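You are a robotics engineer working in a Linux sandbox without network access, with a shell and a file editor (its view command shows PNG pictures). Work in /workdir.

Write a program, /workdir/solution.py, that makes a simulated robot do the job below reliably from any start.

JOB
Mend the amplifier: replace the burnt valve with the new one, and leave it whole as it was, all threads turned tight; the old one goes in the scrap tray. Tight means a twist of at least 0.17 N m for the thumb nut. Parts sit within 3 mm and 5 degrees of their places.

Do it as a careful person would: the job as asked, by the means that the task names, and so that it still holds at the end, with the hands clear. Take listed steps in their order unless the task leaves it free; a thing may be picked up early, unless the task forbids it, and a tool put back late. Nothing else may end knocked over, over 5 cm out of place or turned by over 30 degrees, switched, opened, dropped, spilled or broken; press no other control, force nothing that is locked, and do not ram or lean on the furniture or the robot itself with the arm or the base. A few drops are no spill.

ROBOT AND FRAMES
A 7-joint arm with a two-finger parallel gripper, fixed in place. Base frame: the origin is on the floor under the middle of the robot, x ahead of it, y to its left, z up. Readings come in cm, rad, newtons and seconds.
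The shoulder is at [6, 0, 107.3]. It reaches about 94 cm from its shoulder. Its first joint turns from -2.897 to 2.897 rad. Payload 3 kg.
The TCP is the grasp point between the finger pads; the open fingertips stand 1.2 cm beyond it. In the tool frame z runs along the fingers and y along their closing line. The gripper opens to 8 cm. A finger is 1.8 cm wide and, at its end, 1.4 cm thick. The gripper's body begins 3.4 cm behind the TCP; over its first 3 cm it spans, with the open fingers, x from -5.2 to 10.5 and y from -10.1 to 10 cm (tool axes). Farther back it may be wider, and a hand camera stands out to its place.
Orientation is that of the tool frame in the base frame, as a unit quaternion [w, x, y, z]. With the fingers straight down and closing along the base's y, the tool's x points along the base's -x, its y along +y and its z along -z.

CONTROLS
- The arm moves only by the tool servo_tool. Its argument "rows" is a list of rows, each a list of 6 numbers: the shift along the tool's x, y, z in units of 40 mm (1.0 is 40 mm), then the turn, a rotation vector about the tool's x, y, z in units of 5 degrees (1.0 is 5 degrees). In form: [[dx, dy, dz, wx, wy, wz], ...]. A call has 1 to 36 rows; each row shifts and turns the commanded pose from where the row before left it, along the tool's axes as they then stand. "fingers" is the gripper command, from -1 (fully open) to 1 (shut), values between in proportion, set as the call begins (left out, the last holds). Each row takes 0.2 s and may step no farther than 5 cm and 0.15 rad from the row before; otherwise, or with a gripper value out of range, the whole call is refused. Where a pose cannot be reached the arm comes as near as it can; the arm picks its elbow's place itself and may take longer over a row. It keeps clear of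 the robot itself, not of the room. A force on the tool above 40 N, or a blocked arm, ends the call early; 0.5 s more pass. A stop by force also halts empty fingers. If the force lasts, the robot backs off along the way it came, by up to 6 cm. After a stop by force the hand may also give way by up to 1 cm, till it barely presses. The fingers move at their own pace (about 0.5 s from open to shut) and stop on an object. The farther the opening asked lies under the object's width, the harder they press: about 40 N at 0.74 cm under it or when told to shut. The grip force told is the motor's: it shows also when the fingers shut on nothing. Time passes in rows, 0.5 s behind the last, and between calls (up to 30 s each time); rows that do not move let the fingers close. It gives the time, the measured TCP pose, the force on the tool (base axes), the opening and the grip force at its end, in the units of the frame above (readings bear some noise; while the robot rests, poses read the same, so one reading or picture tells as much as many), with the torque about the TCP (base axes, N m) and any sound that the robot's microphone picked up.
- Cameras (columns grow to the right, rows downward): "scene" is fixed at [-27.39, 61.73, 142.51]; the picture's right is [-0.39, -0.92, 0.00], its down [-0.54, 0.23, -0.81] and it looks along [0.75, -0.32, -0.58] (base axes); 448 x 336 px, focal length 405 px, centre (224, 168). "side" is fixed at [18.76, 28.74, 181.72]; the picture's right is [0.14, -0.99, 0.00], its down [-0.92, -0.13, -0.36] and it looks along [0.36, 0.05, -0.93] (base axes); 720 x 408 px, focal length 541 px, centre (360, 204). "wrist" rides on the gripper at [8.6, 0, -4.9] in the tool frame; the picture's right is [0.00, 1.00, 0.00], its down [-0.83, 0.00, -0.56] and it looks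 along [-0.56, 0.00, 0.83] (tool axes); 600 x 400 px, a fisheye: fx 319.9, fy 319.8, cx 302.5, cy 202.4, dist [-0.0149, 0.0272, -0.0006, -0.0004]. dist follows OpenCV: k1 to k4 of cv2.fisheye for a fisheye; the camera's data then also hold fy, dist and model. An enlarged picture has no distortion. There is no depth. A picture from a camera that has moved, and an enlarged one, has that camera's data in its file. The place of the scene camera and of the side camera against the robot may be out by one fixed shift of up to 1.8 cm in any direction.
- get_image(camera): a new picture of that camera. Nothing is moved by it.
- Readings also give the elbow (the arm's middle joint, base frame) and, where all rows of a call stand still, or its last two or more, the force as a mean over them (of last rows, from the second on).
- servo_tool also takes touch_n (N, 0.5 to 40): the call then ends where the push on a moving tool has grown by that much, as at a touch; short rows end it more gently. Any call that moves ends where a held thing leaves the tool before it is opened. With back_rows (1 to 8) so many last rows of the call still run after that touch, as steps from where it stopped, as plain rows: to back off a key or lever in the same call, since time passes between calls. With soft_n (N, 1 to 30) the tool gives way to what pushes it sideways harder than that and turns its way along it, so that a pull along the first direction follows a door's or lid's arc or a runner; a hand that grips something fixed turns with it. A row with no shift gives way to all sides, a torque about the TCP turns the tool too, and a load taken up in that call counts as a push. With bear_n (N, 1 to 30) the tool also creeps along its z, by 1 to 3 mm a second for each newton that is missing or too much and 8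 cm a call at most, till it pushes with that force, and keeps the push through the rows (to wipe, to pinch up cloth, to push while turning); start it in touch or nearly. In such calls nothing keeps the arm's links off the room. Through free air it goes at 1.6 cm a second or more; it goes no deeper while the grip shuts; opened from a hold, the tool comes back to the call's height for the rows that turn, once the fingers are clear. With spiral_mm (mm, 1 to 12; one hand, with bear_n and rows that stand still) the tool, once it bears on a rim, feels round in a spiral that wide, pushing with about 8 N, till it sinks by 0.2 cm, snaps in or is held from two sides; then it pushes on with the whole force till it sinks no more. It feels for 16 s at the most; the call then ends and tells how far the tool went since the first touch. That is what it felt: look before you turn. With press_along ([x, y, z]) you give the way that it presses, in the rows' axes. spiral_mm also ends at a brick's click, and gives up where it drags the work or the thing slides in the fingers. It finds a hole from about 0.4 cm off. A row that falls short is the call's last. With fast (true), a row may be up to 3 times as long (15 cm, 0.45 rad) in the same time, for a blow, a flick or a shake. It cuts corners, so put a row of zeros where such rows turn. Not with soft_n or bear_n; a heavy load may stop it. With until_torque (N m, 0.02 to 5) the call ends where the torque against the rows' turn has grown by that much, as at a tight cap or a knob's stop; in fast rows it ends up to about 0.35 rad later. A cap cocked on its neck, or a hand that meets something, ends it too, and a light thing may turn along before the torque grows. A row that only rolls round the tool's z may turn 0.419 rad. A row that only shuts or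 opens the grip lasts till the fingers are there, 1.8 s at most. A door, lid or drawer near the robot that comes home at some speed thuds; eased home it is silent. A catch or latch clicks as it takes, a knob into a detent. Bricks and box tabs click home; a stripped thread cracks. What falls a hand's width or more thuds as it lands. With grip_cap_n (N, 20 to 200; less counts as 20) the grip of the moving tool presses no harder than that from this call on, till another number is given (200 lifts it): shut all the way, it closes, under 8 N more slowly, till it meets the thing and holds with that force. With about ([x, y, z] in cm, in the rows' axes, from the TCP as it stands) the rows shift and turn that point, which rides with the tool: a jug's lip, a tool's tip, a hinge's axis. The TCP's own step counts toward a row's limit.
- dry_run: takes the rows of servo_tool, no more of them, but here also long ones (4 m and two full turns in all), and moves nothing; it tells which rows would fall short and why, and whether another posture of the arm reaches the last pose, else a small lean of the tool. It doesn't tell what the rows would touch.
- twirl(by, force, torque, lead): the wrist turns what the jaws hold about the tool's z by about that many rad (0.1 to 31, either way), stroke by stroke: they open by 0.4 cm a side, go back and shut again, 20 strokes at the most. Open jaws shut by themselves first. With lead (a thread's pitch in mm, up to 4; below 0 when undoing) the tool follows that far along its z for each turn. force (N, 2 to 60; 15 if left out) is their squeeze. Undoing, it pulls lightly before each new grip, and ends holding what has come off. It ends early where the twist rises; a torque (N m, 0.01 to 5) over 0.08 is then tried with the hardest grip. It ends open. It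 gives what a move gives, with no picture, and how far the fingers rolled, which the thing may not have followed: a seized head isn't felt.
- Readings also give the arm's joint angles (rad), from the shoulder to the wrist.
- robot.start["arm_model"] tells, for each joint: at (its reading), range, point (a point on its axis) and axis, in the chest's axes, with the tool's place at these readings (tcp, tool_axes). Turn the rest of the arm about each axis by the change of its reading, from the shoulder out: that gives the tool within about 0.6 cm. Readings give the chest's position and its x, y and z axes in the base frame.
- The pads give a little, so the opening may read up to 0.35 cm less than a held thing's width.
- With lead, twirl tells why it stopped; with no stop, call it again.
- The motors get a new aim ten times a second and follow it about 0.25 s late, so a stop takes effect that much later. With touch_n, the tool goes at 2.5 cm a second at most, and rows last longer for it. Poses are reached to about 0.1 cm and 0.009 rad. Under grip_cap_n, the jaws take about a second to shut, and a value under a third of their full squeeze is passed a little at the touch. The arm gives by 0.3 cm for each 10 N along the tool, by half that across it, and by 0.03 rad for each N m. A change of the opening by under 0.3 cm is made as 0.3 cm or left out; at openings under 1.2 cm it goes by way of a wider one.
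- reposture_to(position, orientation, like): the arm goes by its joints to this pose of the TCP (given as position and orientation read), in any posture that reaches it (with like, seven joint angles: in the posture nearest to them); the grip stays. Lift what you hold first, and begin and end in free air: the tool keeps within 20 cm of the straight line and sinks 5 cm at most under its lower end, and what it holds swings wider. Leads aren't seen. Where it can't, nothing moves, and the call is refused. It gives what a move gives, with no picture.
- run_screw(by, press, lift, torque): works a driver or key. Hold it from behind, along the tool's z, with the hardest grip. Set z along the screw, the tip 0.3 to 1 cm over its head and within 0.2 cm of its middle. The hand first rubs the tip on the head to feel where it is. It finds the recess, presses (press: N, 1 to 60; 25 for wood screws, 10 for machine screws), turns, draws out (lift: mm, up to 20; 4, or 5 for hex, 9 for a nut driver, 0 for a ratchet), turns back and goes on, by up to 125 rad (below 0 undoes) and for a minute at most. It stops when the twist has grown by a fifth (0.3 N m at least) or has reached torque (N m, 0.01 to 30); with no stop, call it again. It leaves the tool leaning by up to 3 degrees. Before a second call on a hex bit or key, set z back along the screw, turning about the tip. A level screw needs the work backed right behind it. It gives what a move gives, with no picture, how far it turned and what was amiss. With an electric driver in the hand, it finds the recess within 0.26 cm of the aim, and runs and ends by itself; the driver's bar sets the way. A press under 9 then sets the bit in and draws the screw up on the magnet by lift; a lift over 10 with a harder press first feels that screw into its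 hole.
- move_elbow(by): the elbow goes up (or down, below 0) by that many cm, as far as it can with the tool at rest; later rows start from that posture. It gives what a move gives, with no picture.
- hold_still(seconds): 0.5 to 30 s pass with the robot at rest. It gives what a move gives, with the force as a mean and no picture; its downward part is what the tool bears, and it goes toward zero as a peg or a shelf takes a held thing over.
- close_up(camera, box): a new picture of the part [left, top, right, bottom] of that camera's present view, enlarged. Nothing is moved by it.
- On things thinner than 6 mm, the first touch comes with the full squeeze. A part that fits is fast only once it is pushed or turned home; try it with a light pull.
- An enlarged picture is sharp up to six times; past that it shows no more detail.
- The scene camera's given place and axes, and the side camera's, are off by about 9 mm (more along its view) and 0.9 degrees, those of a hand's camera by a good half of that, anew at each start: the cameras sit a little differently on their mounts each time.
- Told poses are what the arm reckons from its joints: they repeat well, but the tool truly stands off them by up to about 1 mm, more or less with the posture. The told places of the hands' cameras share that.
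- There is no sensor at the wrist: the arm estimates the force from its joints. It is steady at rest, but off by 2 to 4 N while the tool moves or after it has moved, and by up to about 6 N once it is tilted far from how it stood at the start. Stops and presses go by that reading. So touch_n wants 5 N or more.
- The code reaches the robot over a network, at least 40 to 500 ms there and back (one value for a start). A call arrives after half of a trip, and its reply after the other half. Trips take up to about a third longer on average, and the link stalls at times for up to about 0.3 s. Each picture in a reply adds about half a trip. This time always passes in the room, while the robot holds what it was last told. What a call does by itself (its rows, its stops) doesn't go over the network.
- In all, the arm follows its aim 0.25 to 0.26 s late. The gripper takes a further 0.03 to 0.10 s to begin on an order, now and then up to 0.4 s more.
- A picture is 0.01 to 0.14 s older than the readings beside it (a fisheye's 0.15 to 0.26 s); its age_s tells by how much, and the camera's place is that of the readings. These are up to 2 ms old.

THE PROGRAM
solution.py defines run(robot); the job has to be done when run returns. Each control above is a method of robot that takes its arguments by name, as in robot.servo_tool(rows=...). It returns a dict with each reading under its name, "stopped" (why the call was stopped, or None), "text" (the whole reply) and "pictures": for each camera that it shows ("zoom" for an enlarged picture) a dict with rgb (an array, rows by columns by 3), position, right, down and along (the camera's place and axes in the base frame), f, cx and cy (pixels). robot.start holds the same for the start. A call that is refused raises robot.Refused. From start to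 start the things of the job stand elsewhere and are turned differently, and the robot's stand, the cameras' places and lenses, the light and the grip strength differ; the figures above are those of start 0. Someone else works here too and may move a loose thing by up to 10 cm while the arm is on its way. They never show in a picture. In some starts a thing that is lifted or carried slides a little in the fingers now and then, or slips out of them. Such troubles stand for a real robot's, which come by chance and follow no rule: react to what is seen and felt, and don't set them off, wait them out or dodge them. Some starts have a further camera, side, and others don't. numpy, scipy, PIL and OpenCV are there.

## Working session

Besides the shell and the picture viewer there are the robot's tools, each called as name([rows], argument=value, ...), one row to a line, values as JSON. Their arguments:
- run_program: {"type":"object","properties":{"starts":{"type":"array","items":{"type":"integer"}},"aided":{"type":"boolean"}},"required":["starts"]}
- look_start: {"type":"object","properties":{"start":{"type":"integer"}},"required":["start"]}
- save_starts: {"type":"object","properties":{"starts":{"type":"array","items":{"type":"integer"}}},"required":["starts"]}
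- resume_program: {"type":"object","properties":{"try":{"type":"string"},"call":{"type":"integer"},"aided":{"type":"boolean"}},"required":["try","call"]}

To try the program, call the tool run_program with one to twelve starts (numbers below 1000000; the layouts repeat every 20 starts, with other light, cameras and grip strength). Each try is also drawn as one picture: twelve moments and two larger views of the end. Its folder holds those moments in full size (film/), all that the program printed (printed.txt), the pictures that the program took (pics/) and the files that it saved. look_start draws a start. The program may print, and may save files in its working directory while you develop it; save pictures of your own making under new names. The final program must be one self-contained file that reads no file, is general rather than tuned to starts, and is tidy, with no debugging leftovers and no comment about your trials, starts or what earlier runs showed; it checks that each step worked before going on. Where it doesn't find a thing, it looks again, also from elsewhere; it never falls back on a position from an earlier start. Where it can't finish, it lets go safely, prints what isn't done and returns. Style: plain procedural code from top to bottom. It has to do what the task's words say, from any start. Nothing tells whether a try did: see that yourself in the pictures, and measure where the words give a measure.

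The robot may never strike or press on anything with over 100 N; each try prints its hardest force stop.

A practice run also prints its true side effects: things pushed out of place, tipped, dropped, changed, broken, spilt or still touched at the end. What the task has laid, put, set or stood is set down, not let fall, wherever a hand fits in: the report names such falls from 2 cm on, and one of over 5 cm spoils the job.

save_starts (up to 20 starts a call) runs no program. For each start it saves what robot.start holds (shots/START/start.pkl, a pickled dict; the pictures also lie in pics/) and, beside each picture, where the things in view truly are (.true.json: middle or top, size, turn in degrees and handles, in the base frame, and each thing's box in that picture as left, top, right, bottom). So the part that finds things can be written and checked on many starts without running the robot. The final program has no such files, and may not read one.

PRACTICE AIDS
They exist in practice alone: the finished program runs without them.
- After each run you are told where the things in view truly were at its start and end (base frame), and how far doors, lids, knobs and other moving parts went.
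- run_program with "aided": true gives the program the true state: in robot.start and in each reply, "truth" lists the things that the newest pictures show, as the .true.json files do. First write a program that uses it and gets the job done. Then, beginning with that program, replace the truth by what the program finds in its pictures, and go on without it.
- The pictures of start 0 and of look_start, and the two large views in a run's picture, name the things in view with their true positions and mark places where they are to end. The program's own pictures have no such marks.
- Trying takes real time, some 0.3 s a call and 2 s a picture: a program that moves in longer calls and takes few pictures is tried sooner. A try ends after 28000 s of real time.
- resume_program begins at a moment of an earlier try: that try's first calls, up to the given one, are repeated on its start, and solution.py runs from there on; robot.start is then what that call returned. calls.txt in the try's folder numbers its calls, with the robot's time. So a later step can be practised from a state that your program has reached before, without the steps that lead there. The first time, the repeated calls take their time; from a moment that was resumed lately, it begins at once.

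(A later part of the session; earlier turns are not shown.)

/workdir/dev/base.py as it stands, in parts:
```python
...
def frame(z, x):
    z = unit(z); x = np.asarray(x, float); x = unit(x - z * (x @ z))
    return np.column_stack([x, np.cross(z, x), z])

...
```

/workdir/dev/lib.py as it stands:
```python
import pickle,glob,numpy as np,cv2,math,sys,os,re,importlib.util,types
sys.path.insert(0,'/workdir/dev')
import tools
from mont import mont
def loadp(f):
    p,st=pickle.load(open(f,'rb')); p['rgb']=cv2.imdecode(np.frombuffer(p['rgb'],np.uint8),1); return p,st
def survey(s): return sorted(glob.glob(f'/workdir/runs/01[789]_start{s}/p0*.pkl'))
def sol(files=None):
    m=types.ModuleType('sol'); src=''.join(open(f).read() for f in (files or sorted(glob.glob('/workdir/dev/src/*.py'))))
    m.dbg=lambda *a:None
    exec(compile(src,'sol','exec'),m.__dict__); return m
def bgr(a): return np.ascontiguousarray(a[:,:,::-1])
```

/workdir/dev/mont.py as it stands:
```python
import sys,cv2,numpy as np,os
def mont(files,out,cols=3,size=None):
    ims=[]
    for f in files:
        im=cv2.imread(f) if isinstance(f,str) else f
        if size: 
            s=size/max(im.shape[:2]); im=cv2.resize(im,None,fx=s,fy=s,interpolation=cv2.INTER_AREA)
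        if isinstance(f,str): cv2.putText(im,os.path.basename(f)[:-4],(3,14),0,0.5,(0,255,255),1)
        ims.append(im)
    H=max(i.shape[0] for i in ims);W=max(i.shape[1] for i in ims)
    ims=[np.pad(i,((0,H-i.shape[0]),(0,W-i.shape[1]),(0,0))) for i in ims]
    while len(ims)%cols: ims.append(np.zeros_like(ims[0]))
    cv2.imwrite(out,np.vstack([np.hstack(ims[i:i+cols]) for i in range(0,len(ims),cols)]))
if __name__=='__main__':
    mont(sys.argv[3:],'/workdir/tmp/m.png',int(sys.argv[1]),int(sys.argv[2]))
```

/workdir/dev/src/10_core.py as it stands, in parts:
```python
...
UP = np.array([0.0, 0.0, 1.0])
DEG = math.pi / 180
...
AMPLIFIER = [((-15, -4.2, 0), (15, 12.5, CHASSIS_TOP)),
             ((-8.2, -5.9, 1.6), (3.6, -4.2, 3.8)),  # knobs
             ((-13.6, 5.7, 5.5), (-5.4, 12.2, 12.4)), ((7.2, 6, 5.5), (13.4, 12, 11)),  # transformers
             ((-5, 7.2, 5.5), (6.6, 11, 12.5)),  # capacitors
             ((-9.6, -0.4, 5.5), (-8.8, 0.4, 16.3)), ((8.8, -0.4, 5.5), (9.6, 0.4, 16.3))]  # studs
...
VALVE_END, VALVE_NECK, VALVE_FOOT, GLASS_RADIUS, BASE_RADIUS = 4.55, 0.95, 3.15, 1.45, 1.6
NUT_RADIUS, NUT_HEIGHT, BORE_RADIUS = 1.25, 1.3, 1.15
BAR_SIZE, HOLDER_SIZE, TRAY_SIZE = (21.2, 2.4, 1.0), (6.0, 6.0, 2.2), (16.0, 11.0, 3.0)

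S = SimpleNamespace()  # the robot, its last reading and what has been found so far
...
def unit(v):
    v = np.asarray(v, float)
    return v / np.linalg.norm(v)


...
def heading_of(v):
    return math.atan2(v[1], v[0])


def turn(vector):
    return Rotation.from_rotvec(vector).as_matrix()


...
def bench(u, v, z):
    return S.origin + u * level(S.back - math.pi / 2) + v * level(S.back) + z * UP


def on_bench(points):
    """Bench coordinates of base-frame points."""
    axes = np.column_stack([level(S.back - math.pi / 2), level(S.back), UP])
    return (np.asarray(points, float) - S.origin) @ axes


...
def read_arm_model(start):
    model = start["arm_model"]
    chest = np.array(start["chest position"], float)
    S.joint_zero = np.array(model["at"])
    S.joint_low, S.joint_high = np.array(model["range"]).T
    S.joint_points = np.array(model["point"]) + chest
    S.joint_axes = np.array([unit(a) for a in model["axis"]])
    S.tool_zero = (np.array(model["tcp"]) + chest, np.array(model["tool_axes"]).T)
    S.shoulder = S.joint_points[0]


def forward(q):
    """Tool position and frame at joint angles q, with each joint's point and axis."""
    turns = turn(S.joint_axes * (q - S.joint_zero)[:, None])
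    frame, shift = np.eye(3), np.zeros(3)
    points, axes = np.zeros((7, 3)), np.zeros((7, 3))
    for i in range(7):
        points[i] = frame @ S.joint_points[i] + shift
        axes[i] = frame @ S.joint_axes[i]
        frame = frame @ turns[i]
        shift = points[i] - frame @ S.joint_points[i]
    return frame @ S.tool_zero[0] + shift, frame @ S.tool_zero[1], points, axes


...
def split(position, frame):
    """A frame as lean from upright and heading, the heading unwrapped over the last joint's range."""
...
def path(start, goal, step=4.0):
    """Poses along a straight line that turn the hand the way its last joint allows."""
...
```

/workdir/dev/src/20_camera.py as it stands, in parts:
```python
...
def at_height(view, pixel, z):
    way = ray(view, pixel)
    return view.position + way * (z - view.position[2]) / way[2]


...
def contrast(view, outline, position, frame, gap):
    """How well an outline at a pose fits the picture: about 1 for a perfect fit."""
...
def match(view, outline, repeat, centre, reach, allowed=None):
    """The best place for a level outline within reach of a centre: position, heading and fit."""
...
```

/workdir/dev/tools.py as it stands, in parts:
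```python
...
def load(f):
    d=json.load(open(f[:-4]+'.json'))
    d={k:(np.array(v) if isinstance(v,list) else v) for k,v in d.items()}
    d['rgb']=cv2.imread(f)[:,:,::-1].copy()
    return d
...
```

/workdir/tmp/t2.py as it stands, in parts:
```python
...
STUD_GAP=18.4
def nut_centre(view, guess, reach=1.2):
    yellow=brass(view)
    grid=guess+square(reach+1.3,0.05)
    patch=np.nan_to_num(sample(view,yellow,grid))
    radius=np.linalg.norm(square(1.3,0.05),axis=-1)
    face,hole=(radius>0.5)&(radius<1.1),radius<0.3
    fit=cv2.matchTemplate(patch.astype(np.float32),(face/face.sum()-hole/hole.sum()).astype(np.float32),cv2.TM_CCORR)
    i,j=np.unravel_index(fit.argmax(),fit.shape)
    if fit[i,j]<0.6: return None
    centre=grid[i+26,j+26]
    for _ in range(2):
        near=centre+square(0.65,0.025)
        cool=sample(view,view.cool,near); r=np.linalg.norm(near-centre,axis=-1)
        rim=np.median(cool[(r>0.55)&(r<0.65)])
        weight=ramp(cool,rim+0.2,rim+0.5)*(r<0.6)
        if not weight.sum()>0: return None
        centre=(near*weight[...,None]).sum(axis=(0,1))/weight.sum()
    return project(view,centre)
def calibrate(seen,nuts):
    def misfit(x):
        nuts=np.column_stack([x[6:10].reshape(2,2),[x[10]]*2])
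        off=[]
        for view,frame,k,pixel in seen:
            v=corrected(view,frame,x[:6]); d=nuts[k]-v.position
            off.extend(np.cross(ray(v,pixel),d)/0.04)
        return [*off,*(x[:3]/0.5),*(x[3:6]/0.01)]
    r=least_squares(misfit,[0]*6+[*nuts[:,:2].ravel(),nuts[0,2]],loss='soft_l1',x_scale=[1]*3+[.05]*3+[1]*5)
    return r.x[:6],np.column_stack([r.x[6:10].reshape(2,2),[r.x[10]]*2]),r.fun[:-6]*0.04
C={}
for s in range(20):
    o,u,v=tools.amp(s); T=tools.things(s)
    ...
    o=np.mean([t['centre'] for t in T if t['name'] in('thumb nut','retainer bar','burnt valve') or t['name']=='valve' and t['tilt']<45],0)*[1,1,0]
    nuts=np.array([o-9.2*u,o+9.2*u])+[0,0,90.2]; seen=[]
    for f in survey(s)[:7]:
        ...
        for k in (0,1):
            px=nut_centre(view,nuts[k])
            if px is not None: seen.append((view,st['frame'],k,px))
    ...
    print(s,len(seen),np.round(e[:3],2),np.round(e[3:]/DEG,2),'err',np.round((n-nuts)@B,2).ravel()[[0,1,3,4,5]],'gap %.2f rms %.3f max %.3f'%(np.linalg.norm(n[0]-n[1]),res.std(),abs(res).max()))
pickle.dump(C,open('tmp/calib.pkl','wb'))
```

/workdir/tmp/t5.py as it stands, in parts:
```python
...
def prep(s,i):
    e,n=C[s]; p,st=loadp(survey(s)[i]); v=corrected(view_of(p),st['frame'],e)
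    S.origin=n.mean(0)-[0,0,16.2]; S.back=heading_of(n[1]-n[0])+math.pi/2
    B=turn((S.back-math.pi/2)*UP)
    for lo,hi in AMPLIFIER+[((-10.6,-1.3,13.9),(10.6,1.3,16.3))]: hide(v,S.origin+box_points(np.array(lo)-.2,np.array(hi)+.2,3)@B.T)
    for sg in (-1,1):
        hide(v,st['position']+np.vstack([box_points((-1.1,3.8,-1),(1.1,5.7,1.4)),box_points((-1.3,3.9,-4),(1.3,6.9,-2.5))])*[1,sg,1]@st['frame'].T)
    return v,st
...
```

View /workdir/tmp/m.png

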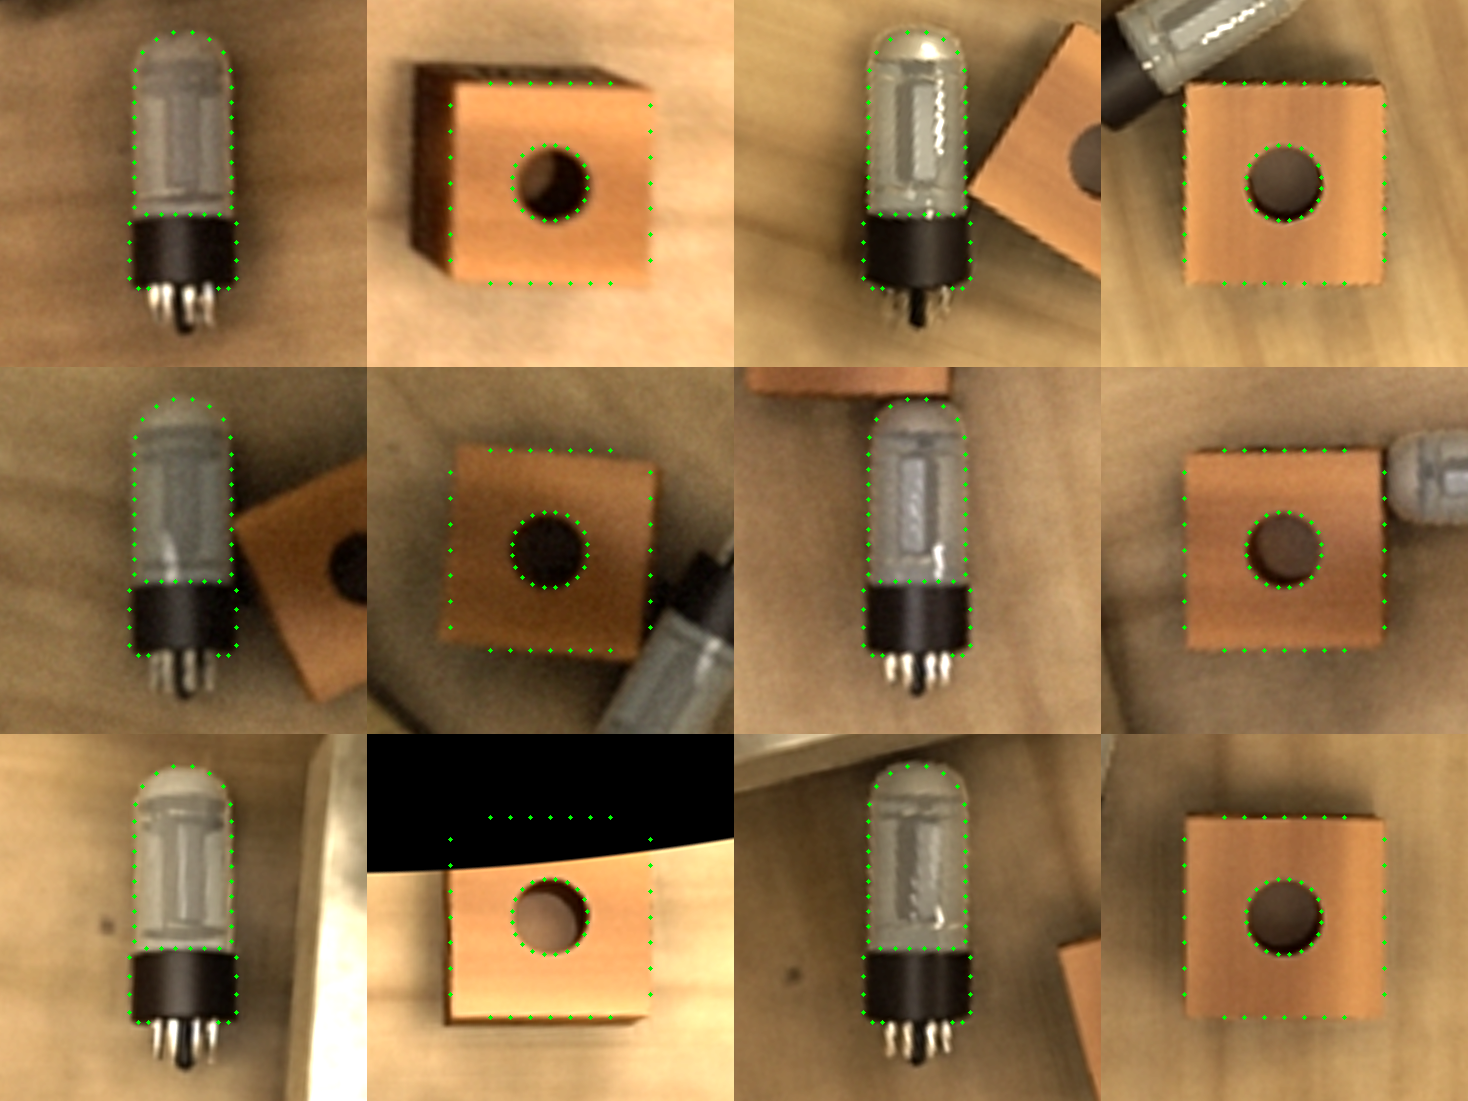

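```bash
cd /workdir && python3 - <<'EOF'
src=open('tmp/t5.py').read().split('t0=time')[0]
src+='''
for s in (7,9,10,11,12,14):
    T=sum([loadp(f)[1]['truth'] for f in survey(s)],[])
    print([ (t['centre'],t['tilt'],t['foot_top_z']) for t in T if t['name']=='valve holder'][0],[ (t['centre'],t['tilt'],t['foot_top_z']) for t in T if t['name']=='valve' and t['tilt']>45][0])
v,st=prep(9,9); o,z,rep=LOOKS['holder']
p,h,f=match(v,o,rep,at_height(v,(300,150),S.origin[2]+z),22)
for d in range(-8,9,2): print(d,[round(contrast(v,o,p,turn((h+d*DEG)*UP),g),2) for g in (.3,.15,.08)])
'''
exec(src)
EOF
```

```text
([55.4, -34.0, 75.1], 0, [74.0, 76.2]) ([53.4, -39.2, 75.5], 93, [73.2, 77.9])
([47.7, 42.8, 75.1], 0, [74.0, 76.2]) ([43.5, 46.1, 75.5], 92, [73.6, 77.5])
([32.2, 34.2, 75.1], 0, [74.0, 76.2]) ([36.2, 29.5, 75.5], 93, [73.2, 77.9])
([42.6, 45.0, 75.1], 0, [74.0, 76.2]) ([38.0, 48.0, 75.5], 92, [73.5, 77.6])
([46.5, 56.7, 75.1], 0, [74.0, 76.2]) ([40.8, 62.2, 75.5], 92, [73.5, 77.6])
([48.6, 27.2, 75.1], 0, [74.0, 76.2]) ([44.8, 34.1, 75.5], 93, [73.2, 77.9])
-8 [np.float64(0.76), np.float64(0.66), np.float64(0.52)]
-6 [np.float64(0.75), np.float64(0.63), np.float64(0.49)]
-4 [np.float64(0.74), np.float64(0.63), np.float64(0.49)]
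-2 [np.float64(0.77), np.float64(0.65), np.float64(0.51)]
0 [np.float64(0.8), np.float64(0.69), np.float64(0.54)]
2 [np.float64(0.77), np.float64(0.66), np.float64(0.52)]
4 [np.float64(0.72), np.float64(0.59), np.float64(0.46)]
6 [np.float64(0.72), np.float64(0.57), np.float64(0.45)]
8 [np.float64(0.73), np.float64(0.59), np.float64(0.47)]
```

```bash
cd /workdir && cat > dev/src/20_camera.py <<'EOF'


# ---------------------------------------------------------------- pictures

def view_of(picture):
    """A picture's camera, and measures of its colours that do not depend on the light's strength."""
    logs = np.log(cv2.GaussianBlur(picture["rgb"].astype(np.float32), (0, 0), 0.8) + 4)
    warm, cool = logs[..., 0] - logs[..., 1], logs[..., 2] - logs[..., 1]
    warmer, cooler = warm - S.wood[0], cool - S.wood[1]
    return SimpleNamespace(
        position=np.array(picture["position"], float),
        axes=np.array([picture["right"], picture["down"], picture["along"]], float),
        focal=np.array([picture["f"], picture.get("fy", picture["f"])], float),
        centre=np.array([picture["cx"], picture["cy"]], float),
        dist=picture.get("dist"), hidden=np.zeros(warm.shape, np.uint8),
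        colours={"warm": warm, "cool": cool, "dark": -2 * logs[..., 1],
                 "red": ramp(warm, 0.4, 1.2),
                 "brass": ramp(cool, -0.55, -1.1) * ramp(warm, 1.1, 0.6),
                 "orange": ramp(warmer, 0.0, 0.16),
                 "grey": ramp(cooler - warmer, 0.0, 0.45),
                 "blue": ramp(cool - warm, -0.3, 0.4),
                 "wood": ramp(np.hypot(warmer, cooler / 2), 0.15, 0.08)})


def ramp(values, none, full):
    return np.clip((values - none) / (full - none), 0, 1)


def corrected(view, frame, error):
    """The view from where the wrist camera truly sits; error is its shift and turn in the tool frame."""
    view = SimpleNamespace(**vars(view))
    view.position = view.position + frame @ error[:3]
    view.axes = view.axes @ turn(frame @ error[3:]).T
    return view


def bent(view, angle):
    return angle * np.polyval([*view.dist[::-1], 1.0], angle ** 2)


def project(view, points):
    """Pixels (column, row) at which points are seen."""
    seen = (points - view.position) @ view.axes.T
    off = np.maximum(np.hypot(seen[..., 0], seen[..., 1]), 1e-9)
    if view.dist is None:
        scale = 1 / np.maximum(seen[..., 2], 1e-3)
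    else:
        scale = bent(view, np.minimum(np.arctan2(off, seen[..., 2]), 1.7)) / off
    return view.centre + view.focal * seen[..., :2] * scale[..., None]


def ray(view, pixel):
    flat = (np.asarray(pixel, float) - view.centre) / view.focal
    off = max(np.linalg.norm(flat), 1e-9)
    angle = math.atan(off)
    if view.dist is not None:
        angles = np.linspace(0, 1.5, 600)
        angle = np.interp(off, bent(view, angles), angles)
    return np.array([*(flat / off * math.sin(angle)), math.cos(angle)]) @ view.axes


def at_height(view, pixel, z):
    way = ray(view, pixel)
    return view.position + way * (z - view.position[2]) / way[2]


def sample(view, colour, points):
    """A colour measure where points are seen; NaN where they are hidden or out of the picture."""
    where = np.moveaxis(project(view, points), -1, 0)[::-1]
    values = ndimage.map_coordinates(view.colours[colour], where, order=1, cval=np.nan)
    return np.where(ndimage.map_coordinates(view.hidden, where, order=0), np.nan, values)


def hide(view, points):
    """Leave out the part of the picture that a convex body covers."""
    pixels = np.clip(project(view, points), -1e4, 1e4).astype(np.int32)
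    cv2.fillConvexPoly(view.hidden, cv2.convexHull(pixels), 1)


def blobs(mask, least):
    """The connected parts of a mask, largest first, each as an array of (row, column)."""
    labels, _ = ndimage.label(mask)
    parts = [np.argwhere(labels[box] == i + 1) + [box[0].start, box[1].start]
             for i, box in enumerate(ndimage.find_objects(labels))]
    return sorted((part for part in parts if len(part) >= least), key=len, reverse=True)


def square(half, step):
    """A level grid of offsets."""
    ticks = step * np.arange(-round(half / step), round(half / step) + 1)
    return np.stack([*np.meshgrid(ticks, ticks, indexing="ij"), np.zeros((len(ticks),) * 2)], axis=-1)


def box_points(low, high, step=0.7):
    """Points all over the faces of a box."""
    ticks = [np.linspace(a, b, math.ceil((b - a) / step) + 1) for a, b in zip(low, high)]
    points = np.stack(np.meshgrid(*ticks), axis=-1).reshape(-1, 3)
    return points[(np.isclose(points, low) | np.isclose(points, high)).any(axis=1)]


# ---------------------------------------------------------------- outlines
# An outline is a list of edges in a thing's own frame, whose origin is the thing's middle. An edge has
# points, normals that lead out of its colour, and the height of a wall of that colour below it.

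def arc(colour, centre, radius, count, span=(0, 2 * math.pi), wall=0.0, outward=1):
    angles = span[0] + (np.arange(count) + 0.5) * (span[1] - span[0]) / count
    normals = np.column_stack([np.cos(angles), np.sin(angles), 0 * angles])
    return SimpleNamespace(colour=colour, points=centre + radius * normals, normals=outward * normals, wall=wall)


def line(colour, start, end, count, z=0.0, wall=0.0):
    """A straight edge with the colour on its left."""
    start, end = np.array([*start, z]), np.array([*end, z])
    points = start + (np.arange(count)[:, None] + 0.5) / count * (end - start)
    normals = np.tile(np.cross(unit(end - start), UP), (count, 1))
    return SimpleNamespace(colour=colour, points=points, normals=normals, wall=wall)


def band(x, radius, count, outward):
    """The edge of a valve's dark base where it crosses the valve's upper side."""
    angles = np.linspace(-1.0, 1.0, count)
    points = np.column_stack([x + 0 * angles, radius * np.sin(angles), radius * np.cos(angles)])
    return SimpleNamespace(colour="dark", points=points, normals=np.tile([outward, 0, 0], (count, 1)), wall=0.0)


def block_outline(colour, size, counts):
    x, y, z = np.array(size) / 2
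    sides = [((-0.9 * x, -y), (0.9 * x, -y)), ((x, -0.7 * y), (x, 0.7 * y)),
             ((0.9 * x, y), (-0.9 * x, y)), ((-x, 0.7 * y), (-x, -0.7 * y))]
    return [line(colour, *side, counts[i % 2], z, size[2]) for i, side in enumerate(sides)]


def valve_outline(glass):
    dome = GLASS_RADIUS - VALVE_END
    return [line(glass, (dome, -GLASS_RADIUS), (VALVE_NECK, -GLASS_RADIUS), 9),
            line(glass, (VALVE_NECK, GLASS_RADIUS), (dome, GLASS_RADIUS), 9),
            arc(glass, (dome, 0, 0), GLASS_RADIUS, 8, (math.pi / 2, 1.5 * math.pi)),
            line("dark", (VALVE_NECK, -BASE_RADIUS), (VALVE_FOOT, -BASE_RADIUS), 4),
            line("dark", (VALVE_FOOT, BASE_RADIUS), (VALVE_NECK, BASE_RADIUS), 4),
            band(VALVE_FOOT, BASE_RADIUS, 6, 1)]


def kind(size, outline, repeat):
    """A sort of thing: its size as it lies, its outline from above, and the turn that repeats that."""
    half = np.array(size) / 2
    return SimpleNamespace(half=half, outline=outline, repeat=repeat, points=box_points(-half, half))


NEW_VALVE = kind(VALVE_SIZE, valve_outline("grey") + [band(VALVE_NECK, BASE_RADIUS, 6, -1)], 2 * math.pi)
OLD_VALVE = kind(VALVE_SIZE, valve_outline("dark"), 2 * math.pi)
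HOLDER = kind(HOLDER_SIZE, block_outline("orange", HOLDER_SIZE, (8, 8)), math.pi / 2)
TRAY = kind(TRAY_SIZE, block_outline("blue", TRAY_SIZE, (12, 8)), math.pi)
BAR = kind(BAR_SIZE, block_outline("red", BAR_SIZE, (14, 5)), math.pi)
NUT = kind(NUT_SIZE, [arc("brass", NUT_SIZE[2] / 2 * UP, NUT_SIZE[0] / 2, 24, wall=NUT_SIZE[2]),
                      arc("brass", NUT_SIZE[2] / 2 * UP, 0.38, 12, outward=-1)], 0.0)
BORE = [arc("dark", HOLDER_SIZE[2] / 2 * UP, 1.15, 24)]


def edge_pairs(view, edge, position, frame, gap):
    """Offsets from a thing's middle to points just inside and just outside one of its edges."""
    eye = (view.position - position) @ frame
    facing = ((eye - edge.points) * edge.normals).sum(axis=1) > 0
    points = edge.points - edge.wall * facing[:, None] * UP
    return np.array([points - gap * edge.normals, points + gap * edge.normals]) @ frame.T


def contrast(view, outline, position, frame, gap=0.3):
    """How well an outline at a pose fits the picture: about 0.9 for a perfect fit."""
    rises = np.concatenate([np.subtract(*sample(view, edge.colour,
                                                position + edge_pairs(view, edge, position, frame, gap)))
                            for edge in outline])
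    return np.nansum(np.tanh(1.5 * rises)) / (0.4 * len(rises) + 0.6 * np.isfinite(rises).sum())


def climb(score, start, steps):
    """The nearest peak of a score, sought with first steps of the given sizes."""
    simplex = np.vstack([start, start + np.diag(steps)])
    return minimize(lambda x: -score(x), start, method="Nelder-Mead",
                    options={"initial_simplex": simplex, "xatol": 0.003, "fatol": 1e-3}).x


def settle(view, outline, pose_at, start, steps):
    """The numbers near start at which pose_at puts an outline best on the picture, and that fit."""
    x, steps = np.array(start, float), np.array(steps)
    for share, gaps in ((1.0, (0.35, 0.18)), (0.3, (0.18, 0.07))):
        x = climb(lambda x: sum(contrast(view, outline, *pose_at(x), gap) for gap in gaps), x, share * steps)
    return x, contrast(view, outline, *pose_at(x))


def match(view, sort, centre, reach, allowed=None):
    """The best place for a thing that lies level with its middle at the centre's height and within
    reach of that: position, frame and fit."""
    step = 0.25
    edge = math.ceil((np.linalg.norm(sort.half[:2]) + sort.half[2] + 0.5) / step)
    grid = centre + square(reach + edge * step, step)
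    maps = {part.colour: sample(view, part.colour, grid).astype(np.float32) for part in sort.outline}
    places = grid[edge:-edge, edge:-edge]
    size, best = len(places), (-np.inf, centre, 0.0)
    barred = 0.0 if allowed is None else 2.0 * ~allowed(places)
    slant = (centre - view.position) / (centre - view.position)[2]
    for heading in np.arange(0, sort.repeat + 1e-6, min(0.2, 2.5 / edge)):
        total, seen, count = 0.0, 0.0, 0
        for part in sort.outline:
            pairs = edge_pairs(view, part, centre, turn(heading * UP), 0.35)
            cells = np.round((pairs - pairs[..., 2:] * slant) / step).astype(int).clip(-edge, edge) + edge
            for (i, j, _), (k, m, _) in zip(*cells):
                rise = maps[part.colour][i:i + size, j:j + size] - maps[part.colour][k:k + size, m:m + size]
                valid = np.isfinite(rise)
                total, seen, count = total + np.where(valid, np.tanh(1.5 * rise), 0), seen + valid, count + 1
        fits = total / (0.4 * count + 0.6 * seen) - barred
        if fits.max() > best[0]:
            best = (fits.max(), places.reshape(-1, 3)[fits.argmax()], heading)

    def pose_at(x):
        return np.array([x[0], x[1], centre[2]]), turn(x[2] * UP)

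    x, fit = settle(view, sort.outline, pose_at, [*best[1][:2], best[2]], [0.2, 0.2, 0.05])
    return *pose_at(x), fit if best[0] > 0 else 0.0
EOF
python3 - <<'EOF'
s=open('dev/src/10_core.py').read()
s=s.replace('''NUT_RADIUS, NUT_HEIGHT, BORE_RADIUS = 1.25, 1.3, 1.15
BAR_SIZE, HOLDER_SIZE, TRAY_SIZE = (21.2, 2.4, 1.0), (6.0, 6.0, 2.2), (16.0, 11.0, 3.0)
''','''VALVE_SIZE, NUT_SIZE, BAR_SIZE = (9.1, 3.1, 3.1), (2.5, 2.5, 1.3), (21.2, 2.4, 1.0)
HOLDER_SIZE, TRAY_SIZE, TRAY_FLOOR = (6.0, 6.0, 2.2), (16.0, 11.0, 3.0), 0.4
''')
open('dev/src/10_core.py','w').write(s)
EOF
cat > tmp/t5.py <<'EOF'
import sys,time; sys.path.insert(0,'dev')
from lib import *
m=sol(); globals().update({k:v for k,v in vars(m).items() if not k.startswith('__')})
C=pickle.load(open('tmp/calib.pkl','rb'))
def prep(s,i,amp=True):
    e,n=C[s]
    S.origin=n.mean(0)-[0,0,16.1]; S.back=heading_of(n[1]-n[0])+math.pi/2
    S.wood=(0,0); v=view_of(loadp(survey(s)[0])[0]); g=bench(0,-13,0)+square(20,1); g=g[abs(on_bench(g)[...,1]+13)<5]
    S.wood=[np.nanmedian(sample(v,c,g)) for c in ('warm','cool')]
    p,st=loadp(survey(s)[i]); v=corrected(view_of(p),st['frame'],e)
    B=turn((S.back-math.pi/2)*UP)
    if amp:
      for lo,hi in AMPLIFIER+[((-10.6,-1.3,13.9),(10.6,1.3,16.3))]: hide(v,S.origin+box_points(np.array(lo)-.2,np.array(hi)+.2,3)@B.T)
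    for sg in (-1,1):
        hide(v,st['position']+np.vstack([box_points((-1.1,3.8,-1),(1.1,5.7,1.4)),box_points((-1.3,3.9,-4),(1.3,6.9,-2.5))])*[1,sg,1]@st['frame'].T)
    return v,st
t0=time.time()
for s in range(20):
    T=sum([loadp(f)[1]['truth'] for f in survey(s)],[]); row='%2d'%s
    for sort,name,off,idx in ((NEW_VALVE,'valve',-99,(8,9,7)),(HOLDER,'valve holder',0,(8,9,7)),(TRAY,'scrap tray',90,(7,8)),(NUT,'scrap tray',0,(8,))):
        t=[t for t in T if t['name']==name and 'centre' in t and (name!='valve' or t['tilt']>45)][0]
        row+=' |'
        for i in idx:
            v,st=prep(s,i); rep=sort.repeat or 1
            c=at_height(v,(300,150),S.origin[2]+sort.half[2])
            p,R,f=match(v,sort,c,28,lambda P:abs(on_bench(P)[...,1]+3)<17); h=heading_of(R[:,0])
            d=(on_bench(p)-on_bench(t['centre']))[:2]; a=math.degrees((h-math.radians(t['yaw']+off)+rep/2)%rep-rep/2)
            row+=' %.2f'%f+('(%.1f %.0f)'%(np.linalg.norm(d),a) if np.linalg.norm(d)<2 else '-')
    print(row)
print(time.time()-t0)
EOF
python3 tmp/t5.py
python3 - <<'EOF'
src=open('tmp/t2.py').read()
a=src.index('def nut_centre'); b=src.index('def calibrate')
src=src[:a]+'''S.wood=(.25,-.45)
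def nut_centre(view,guess):
    p,R,f=match(view,NUT,guess-.65*UP,2.5)
    return project(view,p) if f>0.6 else None
'''+src[b:].replace("pickle.dump(C,open('tmp/calib.pkl','wb'))","").replace("+[0,0,90.2]","+[0,0,89.55]").replace("nut_centre(view,nuts[k])","nut_centre(view,nuts[k]+.65*UP)")
exec(src.replace("for s in range(20):","for s in (12,10):").replace("survey(s)","sorted(glob.glob(f'runs/021_start{s}/p*.pkl'))"))
exec(src.replace("range(20)","range(7)"))
EOF
```

```text
 0 | 0.81(0.2 1) 0.83(0.1 -2) 0.37- | 0.63(0.4 -0) 0.89(0.1 -0) 0.13- | 0.75(0.1 -0) 0.06- | 0.30-
 1 | 0.79(0.1 -1) 0.81(0.0 -1) 0.62(0.6 13) | 0.81(0.1 -1) 0.70(0.1 -1) 0.28- | 0.71(0.5 -0) 0.04- | 0.25-
 2 | 0.77(0.3 3) 0.84(0.1 0) 0.71(0.3 -2) | 0.74(0.2 1) 0.81(0.2 0) 0.15- | 0.60(0.4 -0) 0.03- | 0.42-
 3 | 0.73(0.2 -2) 0.83(0.1 -1) 0.43- | 0.77(0.2 1) 0.87(0.2 -0) 0.10- | 0.74(0.3 -1) 0.05- | 0.41-
 4 | 0.77(0.1 2) 0.81(0.1 -0) 0.41- | 0.76(0.3 2) 0.77(0.2 -0) 0.30- | 0.64(0.4 -1) 0.03- | 0.25-
 5 | 0.73(0.2 -1) 0.84(0.1 -1) 0.40- | 0.73(0.1 -2) 0.73(0.2 -1) 0.15- | 0.71(0.4 -0) 0.01- | 0.44-
 6 | 0.85(0.1 -0) 0.85(0.1 -0) 0.62(0.4 3) | 0.76(0.3 1) 0.65(0.7 -1) 0.25- | 0.71(0.3 -0) 0.03- | 0.42-
 7 | 0.85(0.2 0) 0.87(0.1 0) 0.42- | 0.82(0.1 1) 0.78(0.1 1) 0.15- | 0.70(0.3 -1) 0.05- | 0.13-
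 8 | 0.73(0.1 1) 0.80(0.1 1) 0.46- | 0.78(0.2 1) 0.80(0.1 -0) 0.12- | 0.67(0.5 -1) 0.04- | 0.39-
 9 | 0.80(0.3 -2) 0.85(0.0 -3) 0.52(0.3 11) | 0.82(0.2 -2) 0.84(0.1 -2) 0.55(0.2 -1) | 0.70(0.5 -0) 0.04- | 0.42-
10 | 0.87(0.3 1) 0.80(0.1 1) 0.60(0.1 15) | 0.85(0.1 -1) 0.85(0.2 -1) 0.67(0.5 0) | 0.78(0.2 -1) 0.02- | 0.29-
11 | 0.72(0.4 4) 0.85(0.1 1) 0.40- | 0.62(0.6 -1) 0.83(0.2 0) 0.26- | 0.63(0.6 -1) 0.03- | 0.33-
12 | 0.71(0.3 -160) 0.81(0.1 -161) 0.50- | 0.76(0.2 -1) 0.87(0.2 1) 0.21- | 0.65(0.6 -0) 0.05- | 0.39-
13 | 0.64(0.5 3) 0.83(0.1 2) 0.50- | 0.75(0.1 -0) 0.69(0.1 0) 0.18- | 0.66(0.5 -1) 0.01- | 0.44-
14 | 0.84(0.1 1) 0.85(0.1 2) 0.42- | 0.86(0.1 -0) 0.87(0.1 -0) 0.77(0.1 1) | 0.69(0.8 -0) 0.04- | 0.40-
15 | 0.75(0.2 -1) 0.86(0.2 -2) 0.39- | 0.76(0.2 -0) 0.86(0.2 -0) 0.17- | 0.70(0.4 -0) 0.03- | 0.39-
16 | 0.71(0.2 -0) 0.82(0.1 -1) 0.48- | 0.68(0.3 1) 0.78(0.2 0) 0.22- | 0.69(0.4 -0) 0.04- | 0.38-
17 | 0.86(0.3 -0) 0.86(0.1 0) 0.42- | 0.74(0.3 -0) 0.78(0.1 2) 0.14- | 0.69(0.1 -0) 0.02- | 0.45-
18 | 0.79(0.1 -1) 0.85(0.1 -1) 0.40- | 0.76(0.1 -1) 0.83(0.1 -0) 0.17- | 0.74(0.1 -0) 0.04- | 0.36-
19 | 0.76(0.2 4) 0.85(0.1 7) 0.43- | 0.78(0.2 0) 0.80(0.1 0) 0.10- | 0.71(0.5 -0) 0.02- | 0.27-
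52.330188512802124
12 14 [-0.5  -0.23 -0.36] [ 0.34  0.31 -0.14] err [-0.07 -0.07 -0.28  0.12 -0.32] gap 18.19 rms 0.034 max 0.082
10 13 [-0.68 -0.64  0.67] [-0.31 -0.51 -1.1 ] err [-0.08 -0.04 -0.16  0.11 -0.25] gap 18.32 rms 0.028 max 0.086
0 12 [-0.3  -0.65  0.94] [-0.07 -0.24 -0.5 ] err [ 0.1  -0.01 -0.1  -0.03  0.03] gap 18.19 rms 0.038 max 0.126
1 13 [-0.29  0.39  0.42] [-0.01  0.18 -0.29] err [ 0.02  0.01 -0.03 -0.02 -0.07] gap 18.35 rms 0.033 max 0.125
2 12 [-0.02  0.   -0.3 ] [-0.2   0.56 -0.08] err [ 0.15  0.02 -0.13 -0.01 -0.18] gap 18.12 rms 0.031 max 0.101
3 14 [-0.71  0.3   1.55] [-0.34  0.52 -0.26] err [ 0.08  0.06  0.02 -0.06  0.02] gap 18.35 rms 0.034 max 0.131
4 14 [-0.31 -0.11  0.07] [ 0.    0.32 -0.56] err [ 0.07  0.01 -0.18  0.08 -0.17] gap 18.15 rms 0.035 max 0.096
5 13 [-0.39 -0.14  0.7 ] [-0.23 -0.05  0.24] err [-0.01  0.04 -0.08 -0.05 -0.05] gap 18.33 rms 0.039 max 0.110
6 13 [-0.84 -0.25  0.71] [ 0.34  0.09 -0.22] err [ 0.    0.03  0.04 -0.1   0.03] gap 18.44 rms 0.041 max 0.107
```

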